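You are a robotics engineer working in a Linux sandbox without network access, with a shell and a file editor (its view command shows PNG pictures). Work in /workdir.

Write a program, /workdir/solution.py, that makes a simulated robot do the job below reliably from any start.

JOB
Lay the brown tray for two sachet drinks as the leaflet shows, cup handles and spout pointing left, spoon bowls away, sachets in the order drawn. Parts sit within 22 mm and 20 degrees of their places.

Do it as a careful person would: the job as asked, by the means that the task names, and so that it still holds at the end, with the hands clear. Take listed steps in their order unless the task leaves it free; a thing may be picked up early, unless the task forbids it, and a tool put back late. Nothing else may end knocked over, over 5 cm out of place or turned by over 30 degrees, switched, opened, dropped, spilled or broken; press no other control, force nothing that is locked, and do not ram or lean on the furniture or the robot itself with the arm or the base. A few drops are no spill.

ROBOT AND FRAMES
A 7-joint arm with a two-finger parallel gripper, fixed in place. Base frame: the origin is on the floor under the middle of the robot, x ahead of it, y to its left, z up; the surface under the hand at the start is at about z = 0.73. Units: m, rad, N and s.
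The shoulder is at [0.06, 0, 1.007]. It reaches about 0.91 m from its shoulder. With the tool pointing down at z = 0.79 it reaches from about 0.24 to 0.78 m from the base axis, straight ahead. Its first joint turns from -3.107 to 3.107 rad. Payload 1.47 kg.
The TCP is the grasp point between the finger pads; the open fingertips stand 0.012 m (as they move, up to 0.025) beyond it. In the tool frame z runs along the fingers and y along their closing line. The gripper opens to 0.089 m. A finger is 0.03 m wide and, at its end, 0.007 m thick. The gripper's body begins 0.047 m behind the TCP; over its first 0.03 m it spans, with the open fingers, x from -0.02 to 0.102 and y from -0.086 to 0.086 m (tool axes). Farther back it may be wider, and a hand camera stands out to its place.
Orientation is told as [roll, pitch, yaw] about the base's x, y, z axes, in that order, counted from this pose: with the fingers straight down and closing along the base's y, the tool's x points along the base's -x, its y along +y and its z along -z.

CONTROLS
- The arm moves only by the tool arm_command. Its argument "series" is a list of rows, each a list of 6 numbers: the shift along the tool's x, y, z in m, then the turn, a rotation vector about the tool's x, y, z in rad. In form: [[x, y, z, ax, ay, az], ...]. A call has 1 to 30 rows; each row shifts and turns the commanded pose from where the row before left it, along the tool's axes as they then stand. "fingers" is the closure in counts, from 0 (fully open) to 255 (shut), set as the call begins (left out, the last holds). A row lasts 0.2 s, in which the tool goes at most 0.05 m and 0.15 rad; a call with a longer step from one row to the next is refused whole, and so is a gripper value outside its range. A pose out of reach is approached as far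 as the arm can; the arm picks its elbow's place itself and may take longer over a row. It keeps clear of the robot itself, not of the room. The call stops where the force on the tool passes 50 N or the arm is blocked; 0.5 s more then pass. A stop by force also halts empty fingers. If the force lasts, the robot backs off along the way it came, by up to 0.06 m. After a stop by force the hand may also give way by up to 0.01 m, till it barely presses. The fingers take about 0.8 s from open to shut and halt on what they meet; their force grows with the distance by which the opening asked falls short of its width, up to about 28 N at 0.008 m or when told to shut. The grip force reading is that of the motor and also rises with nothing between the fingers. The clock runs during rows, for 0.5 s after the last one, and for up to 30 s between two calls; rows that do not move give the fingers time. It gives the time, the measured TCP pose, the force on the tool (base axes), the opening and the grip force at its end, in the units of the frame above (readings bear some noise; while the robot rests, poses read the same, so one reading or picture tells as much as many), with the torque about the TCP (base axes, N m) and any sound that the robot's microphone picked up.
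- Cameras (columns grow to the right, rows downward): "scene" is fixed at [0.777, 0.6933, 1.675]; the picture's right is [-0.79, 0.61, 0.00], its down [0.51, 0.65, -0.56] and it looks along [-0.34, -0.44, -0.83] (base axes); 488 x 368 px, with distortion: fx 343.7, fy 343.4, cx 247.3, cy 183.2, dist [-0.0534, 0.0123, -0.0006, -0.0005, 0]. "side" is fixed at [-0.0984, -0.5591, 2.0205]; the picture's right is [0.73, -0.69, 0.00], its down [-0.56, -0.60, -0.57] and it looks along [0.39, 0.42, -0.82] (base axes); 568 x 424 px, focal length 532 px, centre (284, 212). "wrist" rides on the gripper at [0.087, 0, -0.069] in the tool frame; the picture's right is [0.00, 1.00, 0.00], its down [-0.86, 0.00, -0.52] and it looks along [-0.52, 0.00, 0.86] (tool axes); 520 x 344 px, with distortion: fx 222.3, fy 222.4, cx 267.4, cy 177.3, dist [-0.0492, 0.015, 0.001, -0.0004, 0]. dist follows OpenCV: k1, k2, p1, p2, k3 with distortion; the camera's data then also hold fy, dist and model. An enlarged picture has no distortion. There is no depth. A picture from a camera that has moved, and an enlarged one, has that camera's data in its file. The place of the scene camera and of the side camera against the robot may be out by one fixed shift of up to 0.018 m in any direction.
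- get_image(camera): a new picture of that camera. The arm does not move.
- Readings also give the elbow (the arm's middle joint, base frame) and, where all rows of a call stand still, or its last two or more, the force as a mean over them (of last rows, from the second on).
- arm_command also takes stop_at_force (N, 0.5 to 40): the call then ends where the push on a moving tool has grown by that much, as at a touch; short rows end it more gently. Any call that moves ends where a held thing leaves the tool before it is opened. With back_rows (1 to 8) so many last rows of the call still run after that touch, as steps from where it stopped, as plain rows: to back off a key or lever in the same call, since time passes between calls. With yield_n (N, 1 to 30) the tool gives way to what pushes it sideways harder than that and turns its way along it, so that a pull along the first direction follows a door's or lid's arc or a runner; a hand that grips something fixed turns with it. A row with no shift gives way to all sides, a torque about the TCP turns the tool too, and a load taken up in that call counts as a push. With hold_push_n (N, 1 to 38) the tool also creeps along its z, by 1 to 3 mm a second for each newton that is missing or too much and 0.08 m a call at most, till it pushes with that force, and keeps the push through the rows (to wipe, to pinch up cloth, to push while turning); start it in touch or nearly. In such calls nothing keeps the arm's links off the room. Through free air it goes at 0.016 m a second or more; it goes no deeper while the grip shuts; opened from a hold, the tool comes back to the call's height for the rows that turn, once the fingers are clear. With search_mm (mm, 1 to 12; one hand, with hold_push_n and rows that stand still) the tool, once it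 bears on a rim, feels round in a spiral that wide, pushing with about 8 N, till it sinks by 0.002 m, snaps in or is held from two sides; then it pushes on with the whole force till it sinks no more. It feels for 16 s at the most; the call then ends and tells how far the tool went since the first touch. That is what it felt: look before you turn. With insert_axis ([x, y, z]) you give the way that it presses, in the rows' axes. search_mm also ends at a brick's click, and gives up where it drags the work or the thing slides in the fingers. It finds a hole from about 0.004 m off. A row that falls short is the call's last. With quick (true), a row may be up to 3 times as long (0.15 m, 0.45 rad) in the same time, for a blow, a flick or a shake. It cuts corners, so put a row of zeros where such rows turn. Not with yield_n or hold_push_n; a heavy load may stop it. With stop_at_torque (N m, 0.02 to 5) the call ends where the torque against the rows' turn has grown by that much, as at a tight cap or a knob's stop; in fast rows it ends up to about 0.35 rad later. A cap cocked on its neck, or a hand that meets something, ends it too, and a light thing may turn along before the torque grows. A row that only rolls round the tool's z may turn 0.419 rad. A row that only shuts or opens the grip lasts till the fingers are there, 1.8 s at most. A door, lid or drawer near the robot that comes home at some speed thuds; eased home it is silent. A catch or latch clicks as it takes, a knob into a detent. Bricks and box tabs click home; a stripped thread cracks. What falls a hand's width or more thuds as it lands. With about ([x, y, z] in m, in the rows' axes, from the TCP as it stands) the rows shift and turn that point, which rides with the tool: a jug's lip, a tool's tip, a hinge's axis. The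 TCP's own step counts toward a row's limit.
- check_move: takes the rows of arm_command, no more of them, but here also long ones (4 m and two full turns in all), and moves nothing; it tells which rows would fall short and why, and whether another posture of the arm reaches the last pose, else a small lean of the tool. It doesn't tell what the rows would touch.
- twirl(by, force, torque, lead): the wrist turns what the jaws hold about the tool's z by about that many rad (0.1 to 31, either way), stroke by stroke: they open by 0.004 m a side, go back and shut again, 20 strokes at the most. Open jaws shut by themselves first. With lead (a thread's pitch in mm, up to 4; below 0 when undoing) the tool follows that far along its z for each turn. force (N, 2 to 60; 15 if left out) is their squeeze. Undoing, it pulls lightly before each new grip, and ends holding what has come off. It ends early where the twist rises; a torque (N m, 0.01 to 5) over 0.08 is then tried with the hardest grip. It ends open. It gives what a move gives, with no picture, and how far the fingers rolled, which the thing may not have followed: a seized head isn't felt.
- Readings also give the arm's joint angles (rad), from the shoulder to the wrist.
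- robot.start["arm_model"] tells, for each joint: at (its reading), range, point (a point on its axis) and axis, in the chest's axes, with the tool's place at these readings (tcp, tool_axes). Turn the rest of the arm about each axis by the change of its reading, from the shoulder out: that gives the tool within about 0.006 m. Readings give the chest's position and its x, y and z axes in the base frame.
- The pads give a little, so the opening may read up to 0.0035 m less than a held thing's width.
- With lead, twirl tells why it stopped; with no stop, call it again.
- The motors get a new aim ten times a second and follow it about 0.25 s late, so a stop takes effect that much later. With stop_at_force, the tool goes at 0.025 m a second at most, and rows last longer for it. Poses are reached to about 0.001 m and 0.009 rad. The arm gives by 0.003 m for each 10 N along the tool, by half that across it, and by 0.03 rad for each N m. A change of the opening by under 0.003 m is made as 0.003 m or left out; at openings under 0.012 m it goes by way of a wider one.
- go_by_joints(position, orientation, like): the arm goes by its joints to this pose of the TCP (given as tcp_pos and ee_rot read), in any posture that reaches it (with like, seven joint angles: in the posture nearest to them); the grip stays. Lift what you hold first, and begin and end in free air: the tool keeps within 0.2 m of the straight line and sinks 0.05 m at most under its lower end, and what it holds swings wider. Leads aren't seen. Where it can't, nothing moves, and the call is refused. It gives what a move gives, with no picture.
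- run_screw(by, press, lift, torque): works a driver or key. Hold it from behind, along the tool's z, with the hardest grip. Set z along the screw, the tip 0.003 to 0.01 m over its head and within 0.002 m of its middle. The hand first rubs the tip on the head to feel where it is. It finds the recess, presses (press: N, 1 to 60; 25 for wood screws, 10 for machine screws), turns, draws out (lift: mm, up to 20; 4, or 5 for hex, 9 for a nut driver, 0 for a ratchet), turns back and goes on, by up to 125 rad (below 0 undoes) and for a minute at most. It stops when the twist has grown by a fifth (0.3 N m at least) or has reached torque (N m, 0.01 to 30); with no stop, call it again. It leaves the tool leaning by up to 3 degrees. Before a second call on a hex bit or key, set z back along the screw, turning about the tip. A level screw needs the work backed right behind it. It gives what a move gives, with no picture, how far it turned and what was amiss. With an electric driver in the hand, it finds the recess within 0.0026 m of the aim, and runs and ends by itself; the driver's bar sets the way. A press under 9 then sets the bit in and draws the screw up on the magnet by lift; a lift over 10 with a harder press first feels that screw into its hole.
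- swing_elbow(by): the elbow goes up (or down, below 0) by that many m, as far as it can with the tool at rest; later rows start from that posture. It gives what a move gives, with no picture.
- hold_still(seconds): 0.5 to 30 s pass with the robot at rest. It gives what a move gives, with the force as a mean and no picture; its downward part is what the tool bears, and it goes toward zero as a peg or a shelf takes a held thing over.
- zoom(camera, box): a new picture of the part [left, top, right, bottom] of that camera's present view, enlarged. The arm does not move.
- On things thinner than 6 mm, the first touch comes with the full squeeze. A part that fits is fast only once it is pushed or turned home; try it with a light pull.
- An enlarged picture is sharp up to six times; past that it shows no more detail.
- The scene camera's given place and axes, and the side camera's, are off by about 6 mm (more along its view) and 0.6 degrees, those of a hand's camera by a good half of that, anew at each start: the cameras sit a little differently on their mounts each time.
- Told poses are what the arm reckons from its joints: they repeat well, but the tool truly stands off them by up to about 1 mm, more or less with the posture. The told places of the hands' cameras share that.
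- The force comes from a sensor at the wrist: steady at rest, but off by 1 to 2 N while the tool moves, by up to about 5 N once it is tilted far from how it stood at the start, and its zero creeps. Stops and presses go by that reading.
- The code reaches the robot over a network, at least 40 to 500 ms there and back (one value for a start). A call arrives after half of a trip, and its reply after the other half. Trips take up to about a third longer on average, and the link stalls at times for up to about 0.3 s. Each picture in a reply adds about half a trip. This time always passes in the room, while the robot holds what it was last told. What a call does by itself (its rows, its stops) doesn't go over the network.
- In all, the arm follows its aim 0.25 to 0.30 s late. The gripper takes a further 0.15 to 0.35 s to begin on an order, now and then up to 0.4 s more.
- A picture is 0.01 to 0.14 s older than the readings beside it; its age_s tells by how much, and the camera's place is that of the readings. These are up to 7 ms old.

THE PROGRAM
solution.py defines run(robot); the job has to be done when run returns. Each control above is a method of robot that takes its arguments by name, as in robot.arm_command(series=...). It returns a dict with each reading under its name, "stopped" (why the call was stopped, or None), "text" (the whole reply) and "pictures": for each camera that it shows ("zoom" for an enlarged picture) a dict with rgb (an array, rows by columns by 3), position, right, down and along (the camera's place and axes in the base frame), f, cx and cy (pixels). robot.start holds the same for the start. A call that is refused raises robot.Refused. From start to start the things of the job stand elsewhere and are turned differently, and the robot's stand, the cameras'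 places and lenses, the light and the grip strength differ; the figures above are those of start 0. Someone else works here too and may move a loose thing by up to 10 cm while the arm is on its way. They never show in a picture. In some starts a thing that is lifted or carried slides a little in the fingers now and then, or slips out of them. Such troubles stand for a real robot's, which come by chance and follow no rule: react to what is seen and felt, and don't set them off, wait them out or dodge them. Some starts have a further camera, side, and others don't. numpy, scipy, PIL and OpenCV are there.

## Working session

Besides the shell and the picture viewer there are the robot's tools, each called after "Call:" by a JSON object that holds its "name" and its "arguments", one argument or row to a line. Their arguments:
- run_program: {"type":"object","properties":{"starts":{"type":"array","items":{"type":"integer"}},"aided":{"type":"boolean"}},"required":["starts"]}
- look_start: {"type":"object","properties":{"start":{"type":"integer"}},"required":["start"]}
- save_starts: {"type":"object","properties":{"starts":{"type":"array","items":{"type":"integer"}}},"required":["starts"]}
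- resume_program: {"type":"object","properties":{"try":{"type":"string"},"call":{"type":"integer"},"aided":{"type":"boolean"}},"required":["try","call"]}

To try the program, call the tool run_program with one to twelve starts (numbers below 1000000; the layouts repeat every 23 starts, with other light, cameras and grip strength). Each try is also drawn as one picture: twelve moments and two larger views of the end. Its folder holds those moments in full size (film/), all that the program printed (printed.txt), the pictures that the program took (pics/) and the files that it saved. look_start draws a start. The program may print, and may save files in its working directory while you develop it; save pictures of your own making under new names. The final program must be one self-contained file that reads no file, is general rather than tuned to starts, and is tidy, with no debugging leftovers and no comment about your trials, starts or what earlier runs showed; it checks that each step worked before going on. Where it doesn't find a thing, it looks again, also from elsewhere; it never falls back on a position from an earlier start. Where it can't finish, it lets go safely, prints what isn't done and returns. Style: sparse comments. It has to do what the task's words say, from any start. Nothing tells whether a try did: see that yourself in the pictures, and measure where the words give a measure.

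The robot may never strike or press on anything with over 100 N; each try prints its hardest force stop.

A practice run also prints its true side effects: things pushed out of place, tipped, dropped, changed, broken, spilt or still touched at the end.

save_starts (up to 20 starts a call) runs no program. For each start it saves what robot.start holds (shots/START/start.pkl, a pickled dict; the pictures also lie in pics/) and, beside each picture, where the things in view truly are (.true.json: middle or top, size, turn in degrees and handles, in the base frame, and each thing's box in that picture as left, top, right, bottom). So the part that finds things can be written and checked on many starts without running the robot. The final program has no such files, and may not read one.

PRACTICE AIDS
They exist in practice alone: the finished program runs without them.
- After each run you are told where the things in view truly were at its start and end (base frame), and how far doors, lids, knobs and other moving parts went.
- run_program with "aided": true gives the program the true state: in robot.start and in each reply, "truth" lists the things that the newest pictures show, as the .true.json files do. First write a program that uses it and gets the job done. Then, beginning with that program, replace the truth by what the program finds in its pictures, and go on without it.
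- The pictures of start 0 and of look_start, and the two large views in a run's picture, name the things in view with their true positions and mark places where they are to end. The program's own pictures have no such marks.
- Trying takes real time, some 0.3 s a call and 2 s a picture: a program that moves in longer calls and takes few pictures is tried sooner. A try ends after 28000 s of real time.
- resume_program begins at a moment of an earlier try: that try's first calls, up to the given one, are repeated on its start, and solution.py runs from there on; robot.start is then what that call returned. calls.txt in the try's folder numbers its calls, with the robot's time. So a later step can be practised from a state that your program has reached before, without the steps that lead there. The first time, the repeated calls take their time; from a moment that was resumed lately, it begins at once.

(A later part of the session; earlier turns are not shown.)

Call:
{"name": "run_program", "arguments": {
  "starts": [15],
  "aided": true
}}

```text
start 15: the program ran to its end; ended at 632 s after 277 calls; force stops 0; side effects: dt spoon pot tipped; picture: runs/015_start15/film.png
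truly, at the start (base frame, m): serving tray middle [0.47, -0.01, 0.74], turned -90.0 degrees; saucer middle [0.362, 0.393, 0.739], turned -87.0 degrees; cup middle [0.549, 0.294, 0.76], turned -20.0 degrees; spoon middle [0.587, 0.415, 0.809], turned -157.0 degrees; saucer middle [0.35, -0.384, 0.739], turned -99.0 degrees; cup middle [0.529, -0.314, 0.76], turned 25.0 degrees; spoon middle [0.589, 0.435, 0.809], turned 140.0 degrees; sachet rack middle [0.815, -0.404, 0.746], turned -29.0 degrees; orange sachet middle [0.696, -0.325, 0.775], turned -90.0 degrees; lemon sachet middle [0.632, -0.325, 0.775], turned -90.0 degrees; berry sachet middle [0.664, -0.325, 0.775], turned -90.0 degrees; hot water pot middle [0.761, 0.311, 0.776], turned 59.0 degrees; pot lid middle [0.458, 0.584, 0.743], turned 24.0 degrees; sugar bowl middle [0.55, -0.502, 0.757], turned 0.0 degrees; sugar lid middle [0.423, -0.542, 0.743], turned 42.0 degrees
truly, at the end (base frame, m): serving tray middle [0.37, 0.026, 0.74], turned -87.0 degrees; saucer middle [0.313, 0.162, 0.744], turned 167.0 degrees; cup middle [0.311, 0.172, 0.77], turned 93.0 degrees; spoon middle [0.338, -0.151, 0.742], turned 2.0 degrees; saucer middle [0.323, -0.052, 0.744], turned 4.0 degrees; cup middle [0.325, -0.043, 0.77], turned 93.0 degrees; spoon middle [0.328, 0.062, 0.742], turned 3.0 degrees; sachet rack middle [0.448, 0.174, 0.751], turned -176.0 degrees; orange sachet middle [0.454, 0.208, 0.791], turned 6.0 degrees; lemon sachet middle [0.448, 0.176, 0.78], turned 4.0 degrees; berry sachet middle [0.45, 0.144, 0.78], turned 4.0 degrees; hot water pot middle [0.857, 0.551, 0.776], turned -12.0 degrees; pot lid middle [0.458, 0.584, 0.743], turned 24.0 degrees; sugar bowl middle [0.474, -0.14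, 0.762], turned -12.0 degrees; sugar lid middle [0.474, -0.141, 0.797], turned 79.0 degrees; spoon pot middle [0.547, 0.317, 0.77], turned 139.0 degrees
truly, parts that move: light switch rocker turns from -7 (shut) to 7 (open) degrees: 7 at the start, 7 to 7 on the way, 7 at the end
carried w 57.3 F [-0.1  0.4 -1.1] q7 0.90 q3 -0.07  
    down False [ 0.5 -0.1  0.3] w 57.3 F [0.3 0.7 0. ] q7 1.35 q3 -0.14 stopped in row 7: the force on the tool changed by as much as was asked; the commanded pos 
   end [0.1 0.8 0. ] yaw -15 tilt [0] True
left cup tilt 0 open 32 cost 0.0 skew 0.0 h 0.86
    shut w 8.3 F [-0.5 -2.   5.5] q7 0.74 q3 0.01  
    carried w 8.0 F [ 0.3  0.2 -1.3] q7 -2.28 q3 -0.17  
    down False [-0.3  0.5  4.6] w 8.0 F [ 0.2  0.5 -0.8] q7 -2.29 q3 -0.20 stopped in row 7: the force on the tool changed by as much as was asked; the commanded pos 
   end [-1.3 -3.5  0. ] yaw 0 tilt [0] True
right cup tilt 0 open 32 cost 0.0 skew 0.0 h 0.88
    shut w 8.3 F [0.6 2.8 3.9] q7 0.07 q3 -0.01  
    carried w 8.0 F [-0.1  0.3 -1.8] q7 -0.78 q3 0.13  
    down False [ 0.2 -0.3  6.3] w 8.0 F [ 0.2  0.4 -1.1] q7 -0.77 q3 0.14 stopped in row 7: the force on the tool changed by as much as was asked; the commanded pos 
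   MOVED cup [ 2.7 -4.5  0. ] yaw 0 t 
   end [ 2.7 -4.5  0. ] yaw 0 tilt [0] True
sugar lid tilt 12 open 36 cost 0.2 skew 0.0 h 0.87
    shut w 14.7 F [0.6 0.3 0.1] q7 -0.21 q3 -0.02  
    carried w 14.7 F [ 0.3 -0.1 -0.5] q7 -0.19 q3 0.25  
    down True [ 0.2 -0.6 -0.2] w 14.7 F [0.3 0.6 0.4] q7 -0.20 q3 0.25  
   end [ 0. -1.  0.] yaw 76 tilt [0] True
pot lid no way to move the pot lid
pot lid no way to move the pot lid
pot lid no way to move the pot lid
orange sachet tilt 12 open 22 cost 0.2 skew 0.0 h 0.92
    shut w 6.4 F [0.9 0.7 0. ] q7 1.24 q3 -0.05  
    carried w 6.4 F [0.7 0.1 0.3] q7 0.48 q3 0.44  
    down False [-0.5 -0.2 30.7] w 6.4 F [ 0.5  0.3 -0.2] q7 0.61 q3 0.46 stopped in row 16: the force on the tool changed by as much as was asked; the commanded po 
   MOVED sachet [ 7.7 -2.   0. ] yaw 4 t 
   end [ 8.2 -1.9  0. ] yaw 3 tilt [29] True
lemon sachet tilt 0 open 22 cost 0.0 skew 0.0 h 0.88
    shut w 6.4 F [ 1.1  0.2 -0.1] q7 1.04 q3 -0.03  
    carried w 6.4 F [ 0.5  0.2 -0.3] q7 0.34 q3 0.44  
    down False [ 0.2 -0.1  0.7] w 6.4 F [0.4 0.3 0.3] q7 0.41 q3 0.43 stopped in row 7: the force on the tool changed by as much as was asked; the commanded pos 
   MOVED sachet [0. 4. 0.] yaw -1 t 
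   end [0. 2. 0.] yaw 0 tilt [4] True
berry sachet tilt 0 open 22 cost 0.0 skew 0.0 h 0.88
    shut w 6.4 F [ 0.5 -0.2 -0.1] q7 1.07 q3 -0.01  
    carried w 6.4 F [ 0.8 -0.1 -0.1] q7 0.26 q3 0.47  
    down True [-0.3 -0.6  0.5] w 6.4 F [ 0.6  0.  -0.1] q7 0.32 q3 0.46  
   end [-0.2  1.9  0. ] yaw 0 tilt [3] True
```

```bash
cd /workdir && head -48 runs/015_start15/printed.txt | cut -c1-170
```

```text
left saucer tilt 50 open 16 cost 0.0 skew 0.0 h 0.84
    shut w 8.0 F [0.4 1.2 2.5] q7 0.98 q3 -0.01  
    carried w 4.8 F [ 0.8 -0.8 -1.7] q7 1.48 q3 -0.35  
    down False [ 1.2  0.8 28.9] w 4.8 F [ 1.7 -0.6  0.9] q7 1.47 q3 -0.33 stopped in row 14: the force on the tool changed by as much as was asked; the commanded po 
   MOVED saucer [6. 2. 0.] yaw 165 t 
   end [6. 2. 0.] yaw 165 tilt [0] True
right saucer tilt 50 open 16 cost 0.0 skew 0.0 h 0.88
    shut w 8.3 F [ 0.3 -0.1  2.2] q7 -1.00 q3 0.00  
    carried w 4.8 F [ 0.6 -0.8 -1.1] q7 -1.27 q3 0.39  
    down False [ 0.9  0.1 27.6] w 4.8 F [ 1.4 -1.4  1.1] q7 -1.29 q3 0.36 stopped in row 22: the force on the tool changed by as much as was asked; the commanded po 
   MOVED saucer [ 5. -3.  0.] yaw 1 t 
   end [ 5. -3.  0.] yaw 1 tilt [0] True
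right spoon tilt 1 open 50 cost 0.0 skew 0 h 0.93
    shut w 38.1 F [0.2 0.2 0. ] q7 0.29 q3 0.01  
    carried w 38.1 F [ 1.2 -0.4 -0.2] q7 2.59 q3 -0.65  
    down True [-0.2 -0.1  0.8] w 38.1 F [ 1.  -0.7  0.6] q7 2.64 q3 -0.58  
    arc [-0.5 -0.5 -0. ] w 38.1 F [ 0.7 -0.8  0.5] q7 2.64 q3 -0.58  
   MOVED cup [ 2.  -4.2  0. ] yaw -24 t 
   MOVED spoon [ 137.8 -206.8   -2.3] yaw -152 t 
   end [-0.1  0.   0.7] yaw -1 tilt [7] True
left spoon tilt 0 open 50 cost 0.0 skew 0 h 0.93
    shut w 37.6 F [0.2 0.2 0.3] q7 -2.55 q3 0.06  
    carried w 37.6 F [ 0.8 -0.7  0.2] q7 -3.07 q3 0.07  
    down True [-0.1  0.3 -0.3] w 37.1 F [ 0.5 -0.5  0.8] q7 -3.03 q3 0.19  
    arc [-0.   0.4 -0.2] w 37.1 F [ 0.9 -0.9  0.3] q7 -3.03 q3 0.19  
   MOVED cup [-6.  -3.4  0. ] yaw -30 t 
   MOVED spoon [0.9 4.  0.7] yaw 0 t 
   end [0.9 4.  0.7] yaw 0 tilt [7] True
rack tilt 42 open 57 cost 3.2 skew 0.0 h 0.82
    shut w 52.8 F [0.1 0.4 0. ] q7 0.04 q3 -0.02  
    carried w 52.8 F [ 3.1 -2.2 -0.7] q7 -2.57 q3 1.04  
    down False [-0.5 -1.4 23.2] w 52.8 F [ 0.9 -2.2 -1.1] q7 -2.56 q3 1.07 stopped in row 6: the force on the tool changed by as much as was asked; the commanded pos 
   MOVED tray [-100.   36.    0.] yaw 3 t 
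   MOVED saucer [-105.   33.    0.] yaw 2 t 
   MOVED cup [-73.6  52.4   0. ] yaw 7 t 
   MOVED spoon [-89.  37.   0.] yaw 3 t 
   MOVED saucer [-94.  34.   0.] yaw 3 t 
   MOVED spoon [-100.1   37.     0. ] yaw 3 t 
   MOVED rack [ 2. 11. -5.] yaw -165 t 
   MOVED pot [ 93.7 241.9   0. ] yaw -71 t 
   end [109.6 -29.3  -5. ] yaw -168 tilt [2] False
rack tilt 0 open 57 cost 2.5 skew 0.0 h 0.82
   MOVED rack [ 15. -12.   0.] yaw -18 t 
rack moved
rack tilt 0 open 89 cost 0.0 skew 0.0 h 0.81
    shut w 73.9 F [0.4 0.5 0.3] q7 -1.26 q3 0.02  
    carried w 73.9 F [-0.1  0.1 -0.9] q7 -1.20 q3 0.11  
    down True [-0.2  0.6 -0.2] w 73.9 F [ 0.2 -0.2 -0.9] q7 -1.17 q3 0.10  
```

View /workdir/runs/015_start15/film.png

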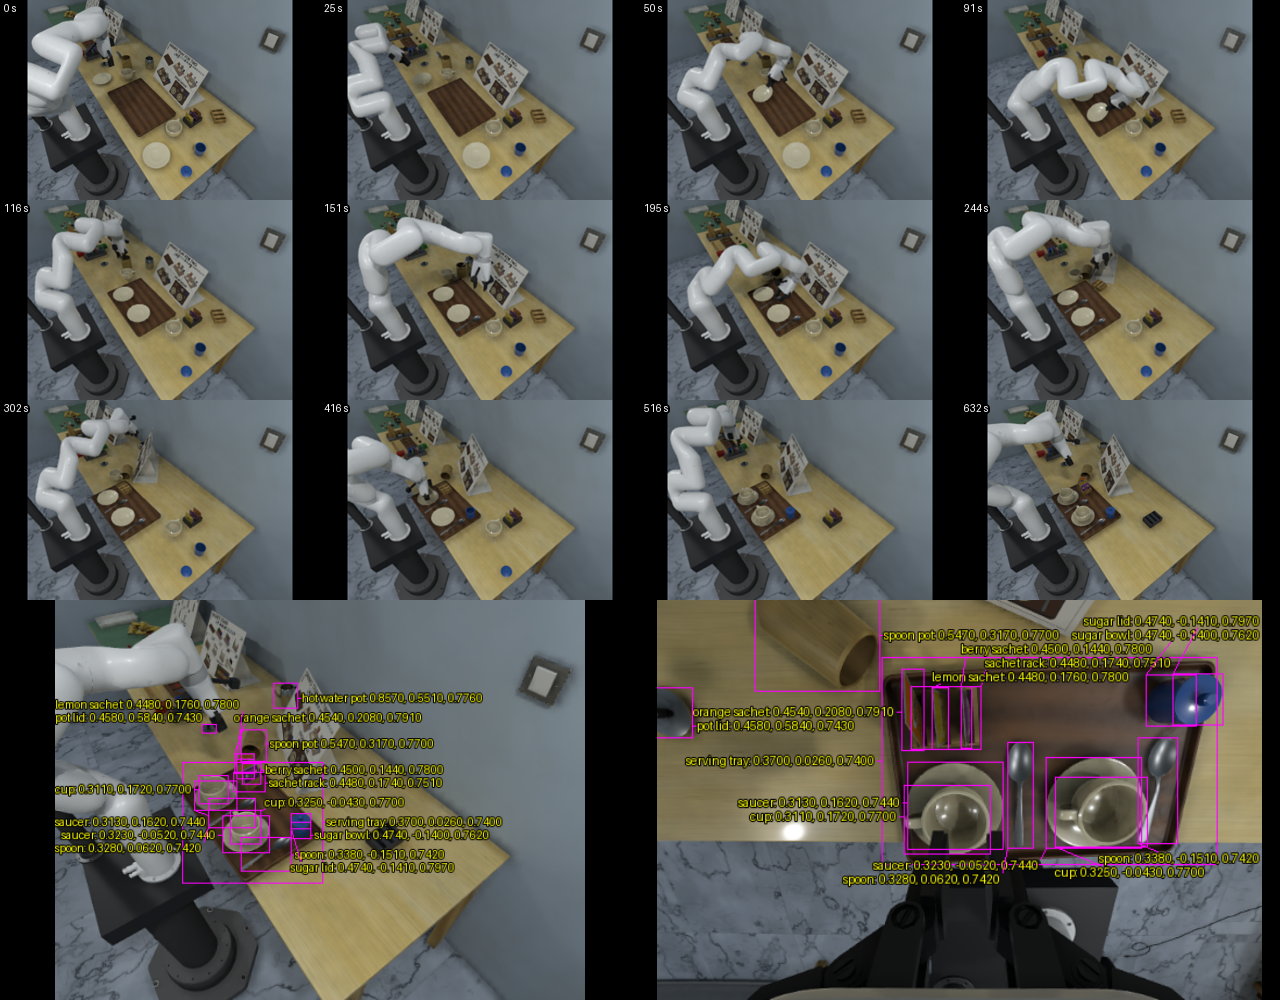

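```bash
cd /workdir && ls && cat src/a_base.py src/b_shapes.py src/c_kinds.py
```

```text
colstat.py
core.py
data
diag.py
diag2.py
diag3.py
exp_head.py
gather.py
geo.py
geo2.py
lib0.py
lib1.py
mont.py
offplan.py
pics
plan.py
runs
shots
showg.py
side.py
solution.py
src
start0
stats.py
stats.txt
truthjob.py
truthlib.py
"""Lays the drinks tray for two as the leaflet shows it, finding every part with the wrist camera."""
import itertools
from dataclasses import dataclass, field, replace

import cv2
import numpy as np
from scipy.ndimage import map_coordinates, maximum_filter
from scipy.optimize import least_squares, minimize
from scipy.spatial.transform import Rotation

PI = np.pi
X, Y, UP = np.eye(3)
TABLE = 0.73
TRAY_FLOOR = TABLE + 0.005
HOVER = TABLE + 0.14
OPEN = 0.0888
TOOL_DOWN = np.diag([-1.0, 1.0, -1.0])


class Trouble(Exception):
    """A step did not work; the part is looked for and tried again."""


def turn(v):
    return Rotation.from_rotvec(v).as_matrix()


def rotvec(R):
    return Rotation.from_matrix(R).as_rotvec()


def rz(a):
    return turn(a * UP)


def norm(v):
    return np.linalg.norm(v, axis=-1)


def unit(v):
    return v / norm(v)[..., None]


def heading(a):
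    return np.stack([np.cos(a), np.sin(a), np.zeros_like(a)], axis=-1)


def azimuth(v):
    return np.arctan2(v[1], v[0])


def wrap(a, period=2 * PI):
    return (a + period / 2) % period - period / 2


def around(n):
    return np.arange(n) * 2 * PI / n


def tool(camera_side, tilt=0.0, towards=0.0):
    """Tool axes: the camera at heading `camera_side`, the fingers leaning by `tilt` to heading `towards`."""
    return turn(-tilt * heading(towards + PI / 2)) @ rz(camera_side + PI) @ TOOL_DOWN


def tip_reach(width):
    """How far the fingertips stand beyond the TCP at this opening."""
    return np.sqrt(0.055 ** 2 - (width / 2 - 0.009) ** 2) - 0.030


class Kinematics:
    def __init__(self, start):
        model, chest = start['arm_model'], np.array(start['chest position'])
        self.at = np.array(model['at'])
        self.point, self.axis = np.array(model['point']) + chest, unit(np.array(model['axis']))
        self.tcp = np.array(model['tcp']) + chest
        self.axes = Rotation.from_matrix(np.array(model['tool_axes']).T).as_matrix()
        self.cross = np.cross(np.eye(3), self.axis[:, None, :])
        self.shoulder = self.point[1]

    def forward(self, q):
        """For many postures: TCP, tool axes, and a point on and the direction of each joint's axis."""
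        d = (q - self.at)[..., None, None]
        steps = np.eye(3) + np.sin(d) * self.cross + (1 - np.cos(d)) * (self.cross @ self.cross)
        R, t = np.tile(np.eye(3), (len(q), 1, 1)), 0.0
        points, axes = np.empty((2, len(q), 7, 3))
        for i in range(7):
            points[:, i], axes[:, i] = R @ self.point[i] + t, R @ self.axis[i]
            R = R @ steps[:, i]
            t = points[:, i] - R @ self.point[i]
        return R @ self.tcp + t, R @ self.axes, points, axes

    def inverse(self, p, R):
        """Postures for many poses, and which poses are well within reach.

        The elbow stays up, and swings aside only where the last joint would come too near its stop.
        """
        low, high = [-2.4, -1.0, -1.0, 0.5, -2.9, 0.12, -99], [2.4, 1.9, 1.0, 3.0, 2.9, 2.9, 99]
        wrist = p - 0.25 * R[:, :, 2] - self.shoulder
        q = np.tile([0, 0.2, 0, 1.8, 0, 1.2, 0], (len(p), 1))
        q[:, 0] = np.arctan2(wrist[:, 1], wrist[:, 0])
        x = np.einsum('nij,ni->nj', self.forward(q)[1], R[:, :, 0])
        q[:, 6] = np.arctan2(x[:, 1], x[:, 0])
        for free, rounds in (([0, 1, 3, 4, 5, 6], 20), ([0, 1, 2, 3, 4, 5], 10)):
            for _ in range(rounds):
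                p_now, R_now, points, axes = self.forward(q)
                miss = np.hstack([p - p_now, 0.3 * rotvec(R @ R_now.transpose(0, 2, 1))])
                J = np.concatenate([np.cross(axes, p_now[:, None] - points), 0.3 * axes], axis=2)[:, free]
                step = np.linalg.solve(J @ J.transpose(0, 2, 1) + 2e-4 * np.eye(6), J @ miss[..., None])[..., 0]
                q[:, free] += step / np.maximum(1, np.abs(step).max(axis=1, keepdims=True) / 0.35)
                q = np.clip(q, low, high)
            q[:, 6] = np.clip(wrap(q[:, 6]), -2.95, 2.95)
        return q, norm(miss) < 5e-4


# Shapes: what the hand must keep clear of

@dataclass
class Solid:
    middle: np.ndarray
    half: np.ndarray
    round: bool = False
    lean: float = 0.0

    def distance(self, points):
        v = points @ turn(self.lean * Y) - self.middle
        d = np.abs(v) - self.half
        if self.round:
            d = np.stack([norm(v[..., :2]) - self.half[0], d[..., 2]], axis=-1)
        return norm(np.maximum(d, 0)) + np.minimum(d.max(axis=-1), 0)

    def balls(self, pad=0.0):
        """Rows of x, y, z, radius that fill the solid."""
        r = self.half.min()
        steps = [np.linspace(r - h, h - r, min(5, int(np.ceil(h / r - 0.01)))) for h in self.half]
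        return np.array([[*(self.middle + at), r + pad] for at in itertools.product(*steps)])


def block(*sides, **options):
    """A box from its sides in mm; a single number stands for minus to plus that much."""
    ends = np.array([s if isinstance(s, tuple) else (-s, s) for s in sides]) / 1000
    return Solid(ends.mean(axis=1), (ends[:, 1] - ends[:, 0]) / 2, **options)


def drum(radius, bottom, top):
    return block(radius, radius, (bottom, top), round=True)


FINGERTIP = np.vstack([block(15, (0, 7), (-18, 0)).balls(), block(15, (0, 12), (-40, -18)).balls()])
FINGER = np.vstack([block(15, (0, 20), (-60, -40)).balls(0.002), block(15, (8, 34), (-78, -54)).balls(0.002)])
KNUCKLE = block(15, (31, 57), (-64, -38)).balls(0.002)
PALM = np.vstack([s.balls(0.004) for s in (
    block(22, 54, (-100, -47)), block(37, 54, (-170, -96)), block(45, 45, (-300, -170)),
    block((72, 113), 17, (-100, -60)), block((30, 95), 17, (-145, -100)), block((-56, -20), 20, (-140, -85)))])
TIPS = 2 * len(FINGERTIP)


def hand(width):
    """Balls that cover the hand in the tool's frame, those of the fingertips first."""
    shift = [0, width / 2, tip_reach(width), 0]
    moving = FINGERTIP + shift, FINGER + shift, KNUCKLE + [0, 0.33 * width, -0.28 * width, 0]
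    return np.vstack([balls * [1, side, 1, 1] for balls in moving for side in (1, -1)] + [PALM])


def posed(balls, p, R):
    """The balls at each of many poses."""
    centres = balls[..., :3] @ R.transpose(0, 2, 1) + p[:, None]
    return np.concatenate([centres, np.broadcast_to(balls[..., 3:], centres[..., :1].shape)], axis=-1)


def clearance(balls, things, held=None):
    """For each set of balls, the gap to the table and the things; the fingertips may touch the grip of `held`."""
    centres, radii = balls[..., :3], balls[..., 3]
    gaps = np.minimum(0.04, centres[..., 2] - radii - TABLE + 0.006)
    for thing in things:
        near = np.nonzero(((centres - thing.p) ** 2).sum(axis=-1) < (thing.kind.extent + 0.04 + radii) ** 2)
        local = thing.local(centres[near])
        for i, solid in enumerate(thing.kind.solids):
            gap = solid.distance(local) - radii[near]
            if thing is held and i == 0:
                gap[near[1] < TIPS] = np.inf
            gaps[near] = np.minimum(gaps[near], gap)
    return gaps.min(axis=-1)


@dataclass
class Grip:
    """A pose of the tool in a part's frame; the fingers slide in from `back` and draw the part out by `pull`."""
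    p: np.ndarray
    R: np.ndarray
    opening: float
    width: float
    cost: float
    back: tuple = (0, 0, 0)
    pull: tuple = (0, 0, 0)
    skew: float = 0.0

    @property
    def release(self):
        return min(self.opening, self.width + 0.012)


def pinches(closings, opening, width, low, radius=0.0, tilts=(0, 12, 22, 32, 42, 52, -15, -30), cost=0.0):
    """Grips on upright faces `radius` from the middle, closing along given headings, with the tips down to `low`."""
    grips = []
    for closing, side, tilt in itertools.product(np.radians(closings), (PI / 2, -PI / 2), np.radians(tilts)):
        R = tool(closing + side, tilt, closing + side)
        pad = radius * heading(closing) + (low + 0.015 * (abs(np.sin(tilt)) + np.cos(tilt))) * UP
        grips.append(Grip(pad - (tip_reach(width) - 0.015) * R[:, 2], R, opening, width,
                          cost + max(tilt, -2.5 * tilt)))
    return grips


def saucer_grips():
    """One finger slides in under the rim from the side, the other lies on it."""
    grips = []
    for way, side, (tilt, cost) in itertools.product(around(24), (PI / 2, -PI / 2), ((0.87, 0), (0.75, 0.6))):
        R = tool(way + side, tilt, way)
        up = np.sin(tilt) * UP + np.cos(tilt) * heading(way)
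        depth = (0.013 - 0.007 * np.sin(tilt)) / np.cos(tilt)
        p = 0.0145 * UP - 0.0725 * heading(way) + (depth - tip_reach(0.016)) * R[:, 2] + 0.008 * up
        grips.append(Grip(p, R, 0.016, 0.006, cost, back=-0.025 * heading(way) + 0.001 * UP))
    return grips


def spoon_grips():
    """Across the bowl, from beyond its tip; a little askew only where the arm reaches no other way."""
    grips = []
    for slope, side, skew in itertools.product(np.radians([50, 35, 65, 80, 95, 110]), (PI, 0), (0, 0.15, -0.15, 0.28, -0.28)):
        R = tool(side, slope, PI) @ turn(skew * X)
        p = 0.006 * np.array([-np.cos(slope), 0, np.sin(slope)]) - (tip_reach(0.038) - 0.009) * R[:, 2]
        grips.append(Grip(p, R, 0.05, 0.038, abs(slope - 0.87) + 0.6 * (side == 0) + 20 * abs(skew),
                          back=-0.03 * R[:, 2], pull=(0.03, 0, 0), skew=skew))
    return grips


# The things of the job. A thing's frame sits in the middle of its foot, a spoon's in the middle of its bowl.

@dataclass(eq=False)
class Kind:
    name: str
    solids: list
    looks: list
    turns: int = 1
    grips: list = ()
    sag: float = 0.0

    def __post_init__(self):
        self.extent = max(norm(np.abs(s.middle) + s.half) for s in self.solids)
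        self.top = max(s.middle[2] + s.half[2] for s in self.solids)


@dataclass(eq=False)
class Thing:
    kind: Kind
    p: np.ndarray
    R: np.ndarray
    score: float = 0.0

    @property
    def yaw(self):
        return azimuth(self.R[:, 0])

    def world(self, points):
        return np.asarray(points) @ self.R.T + self.p

    def local(self, points):
        return (points - self.p) @ self.R


ROUND = 24
SPOON_HANDLE = 0.145
KNOB_GRIPS = pinches(range(0, 180, 15), 0.036, 0.015, 0.0135)

TRAY = Kind('tray', [block((-146, -137), 225, (0, 20)), block((137, 146), 225, (0, 20)),
                     block(145, (-226, -217), (0, 20)), block(145, (217, 226), (0, 20))], [], 2)
LEAFLET = Kind('leaflet', [block((0, 40), 211, (0, 298), lean=0.47), block((70, 195), 211, (0, 130)),
                           block((125, 165), 211, (0, 255))], [])
BEAKER = Kind('spoon beaker', [drum(42, 0, 100)], [], ROUND)
HOLDER = Kind('sachet holder', [block(37, 50, (0, 32))], [], 2)
SPOON = Kind('spoon', [drum(15, -7, 1), block(27, 7, (-6, 1)), block((-146, -27), 6, (-5, 6))], [], 1, spoon_grips())
SAUCER = Kind('saucer', [drum(73, 0, 18)], [], ROUND, saucer_grips(), sag=0.05)
CUP = Kind('cup', [drum(47, 0, 60), block((45, 75), 8, (14, 56))], [], 1,
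           pinches(range(60, 301, 20), 0.032, 0.007, 0.036, radius=0.0425, tilts=(0, 12, 22)))
POT = Kind('pot', [drum(35, 0, 92), block((-72, -33), 5, (18, 86)), block((33, 66), 6, (40, 89))], [], 1,
           pinches(range(45, 136, 15), OPEN, 0.066, 0.062) + pinches(range(45, 136, 15), OPEN, 0.066, 0.073, cost=0.5))
POT_LID = Kind('pot lid', [drum(8, 11, 27), drum(34, 0, 10)], [], ROUND, KNOB_GRIPS)
BOWL = Kind('sugar bowl', [drum(29, 0, 55)], [], ROUND,
            pinches(range(0, 180, 15), 0.076, 0.058, 0.026) + pinches(range(0, 180, 15), 0.07, 0.058, 0.039, cost=0.6))
BOWL_LID = Kind('sugar lid', [drum(8, 11, 27), drum(29, 0, 10)], [], ROUND, KNOB_GRIPS)
RACK = Kind('rack', [block(37, 46, (0, 32))], [], 2,
            pinches([0], OPEN, 0.074, 0.014) + pinches([90], 0.057, 0.052, 0.023, cost=2.5))
SACHET = Kind('sachet', [block(33, 4.5, (0, 82))], [], 2, pinches([90], 0.022, 0.006, 0.054, tilts=(0, 12, 22, 32)))
```

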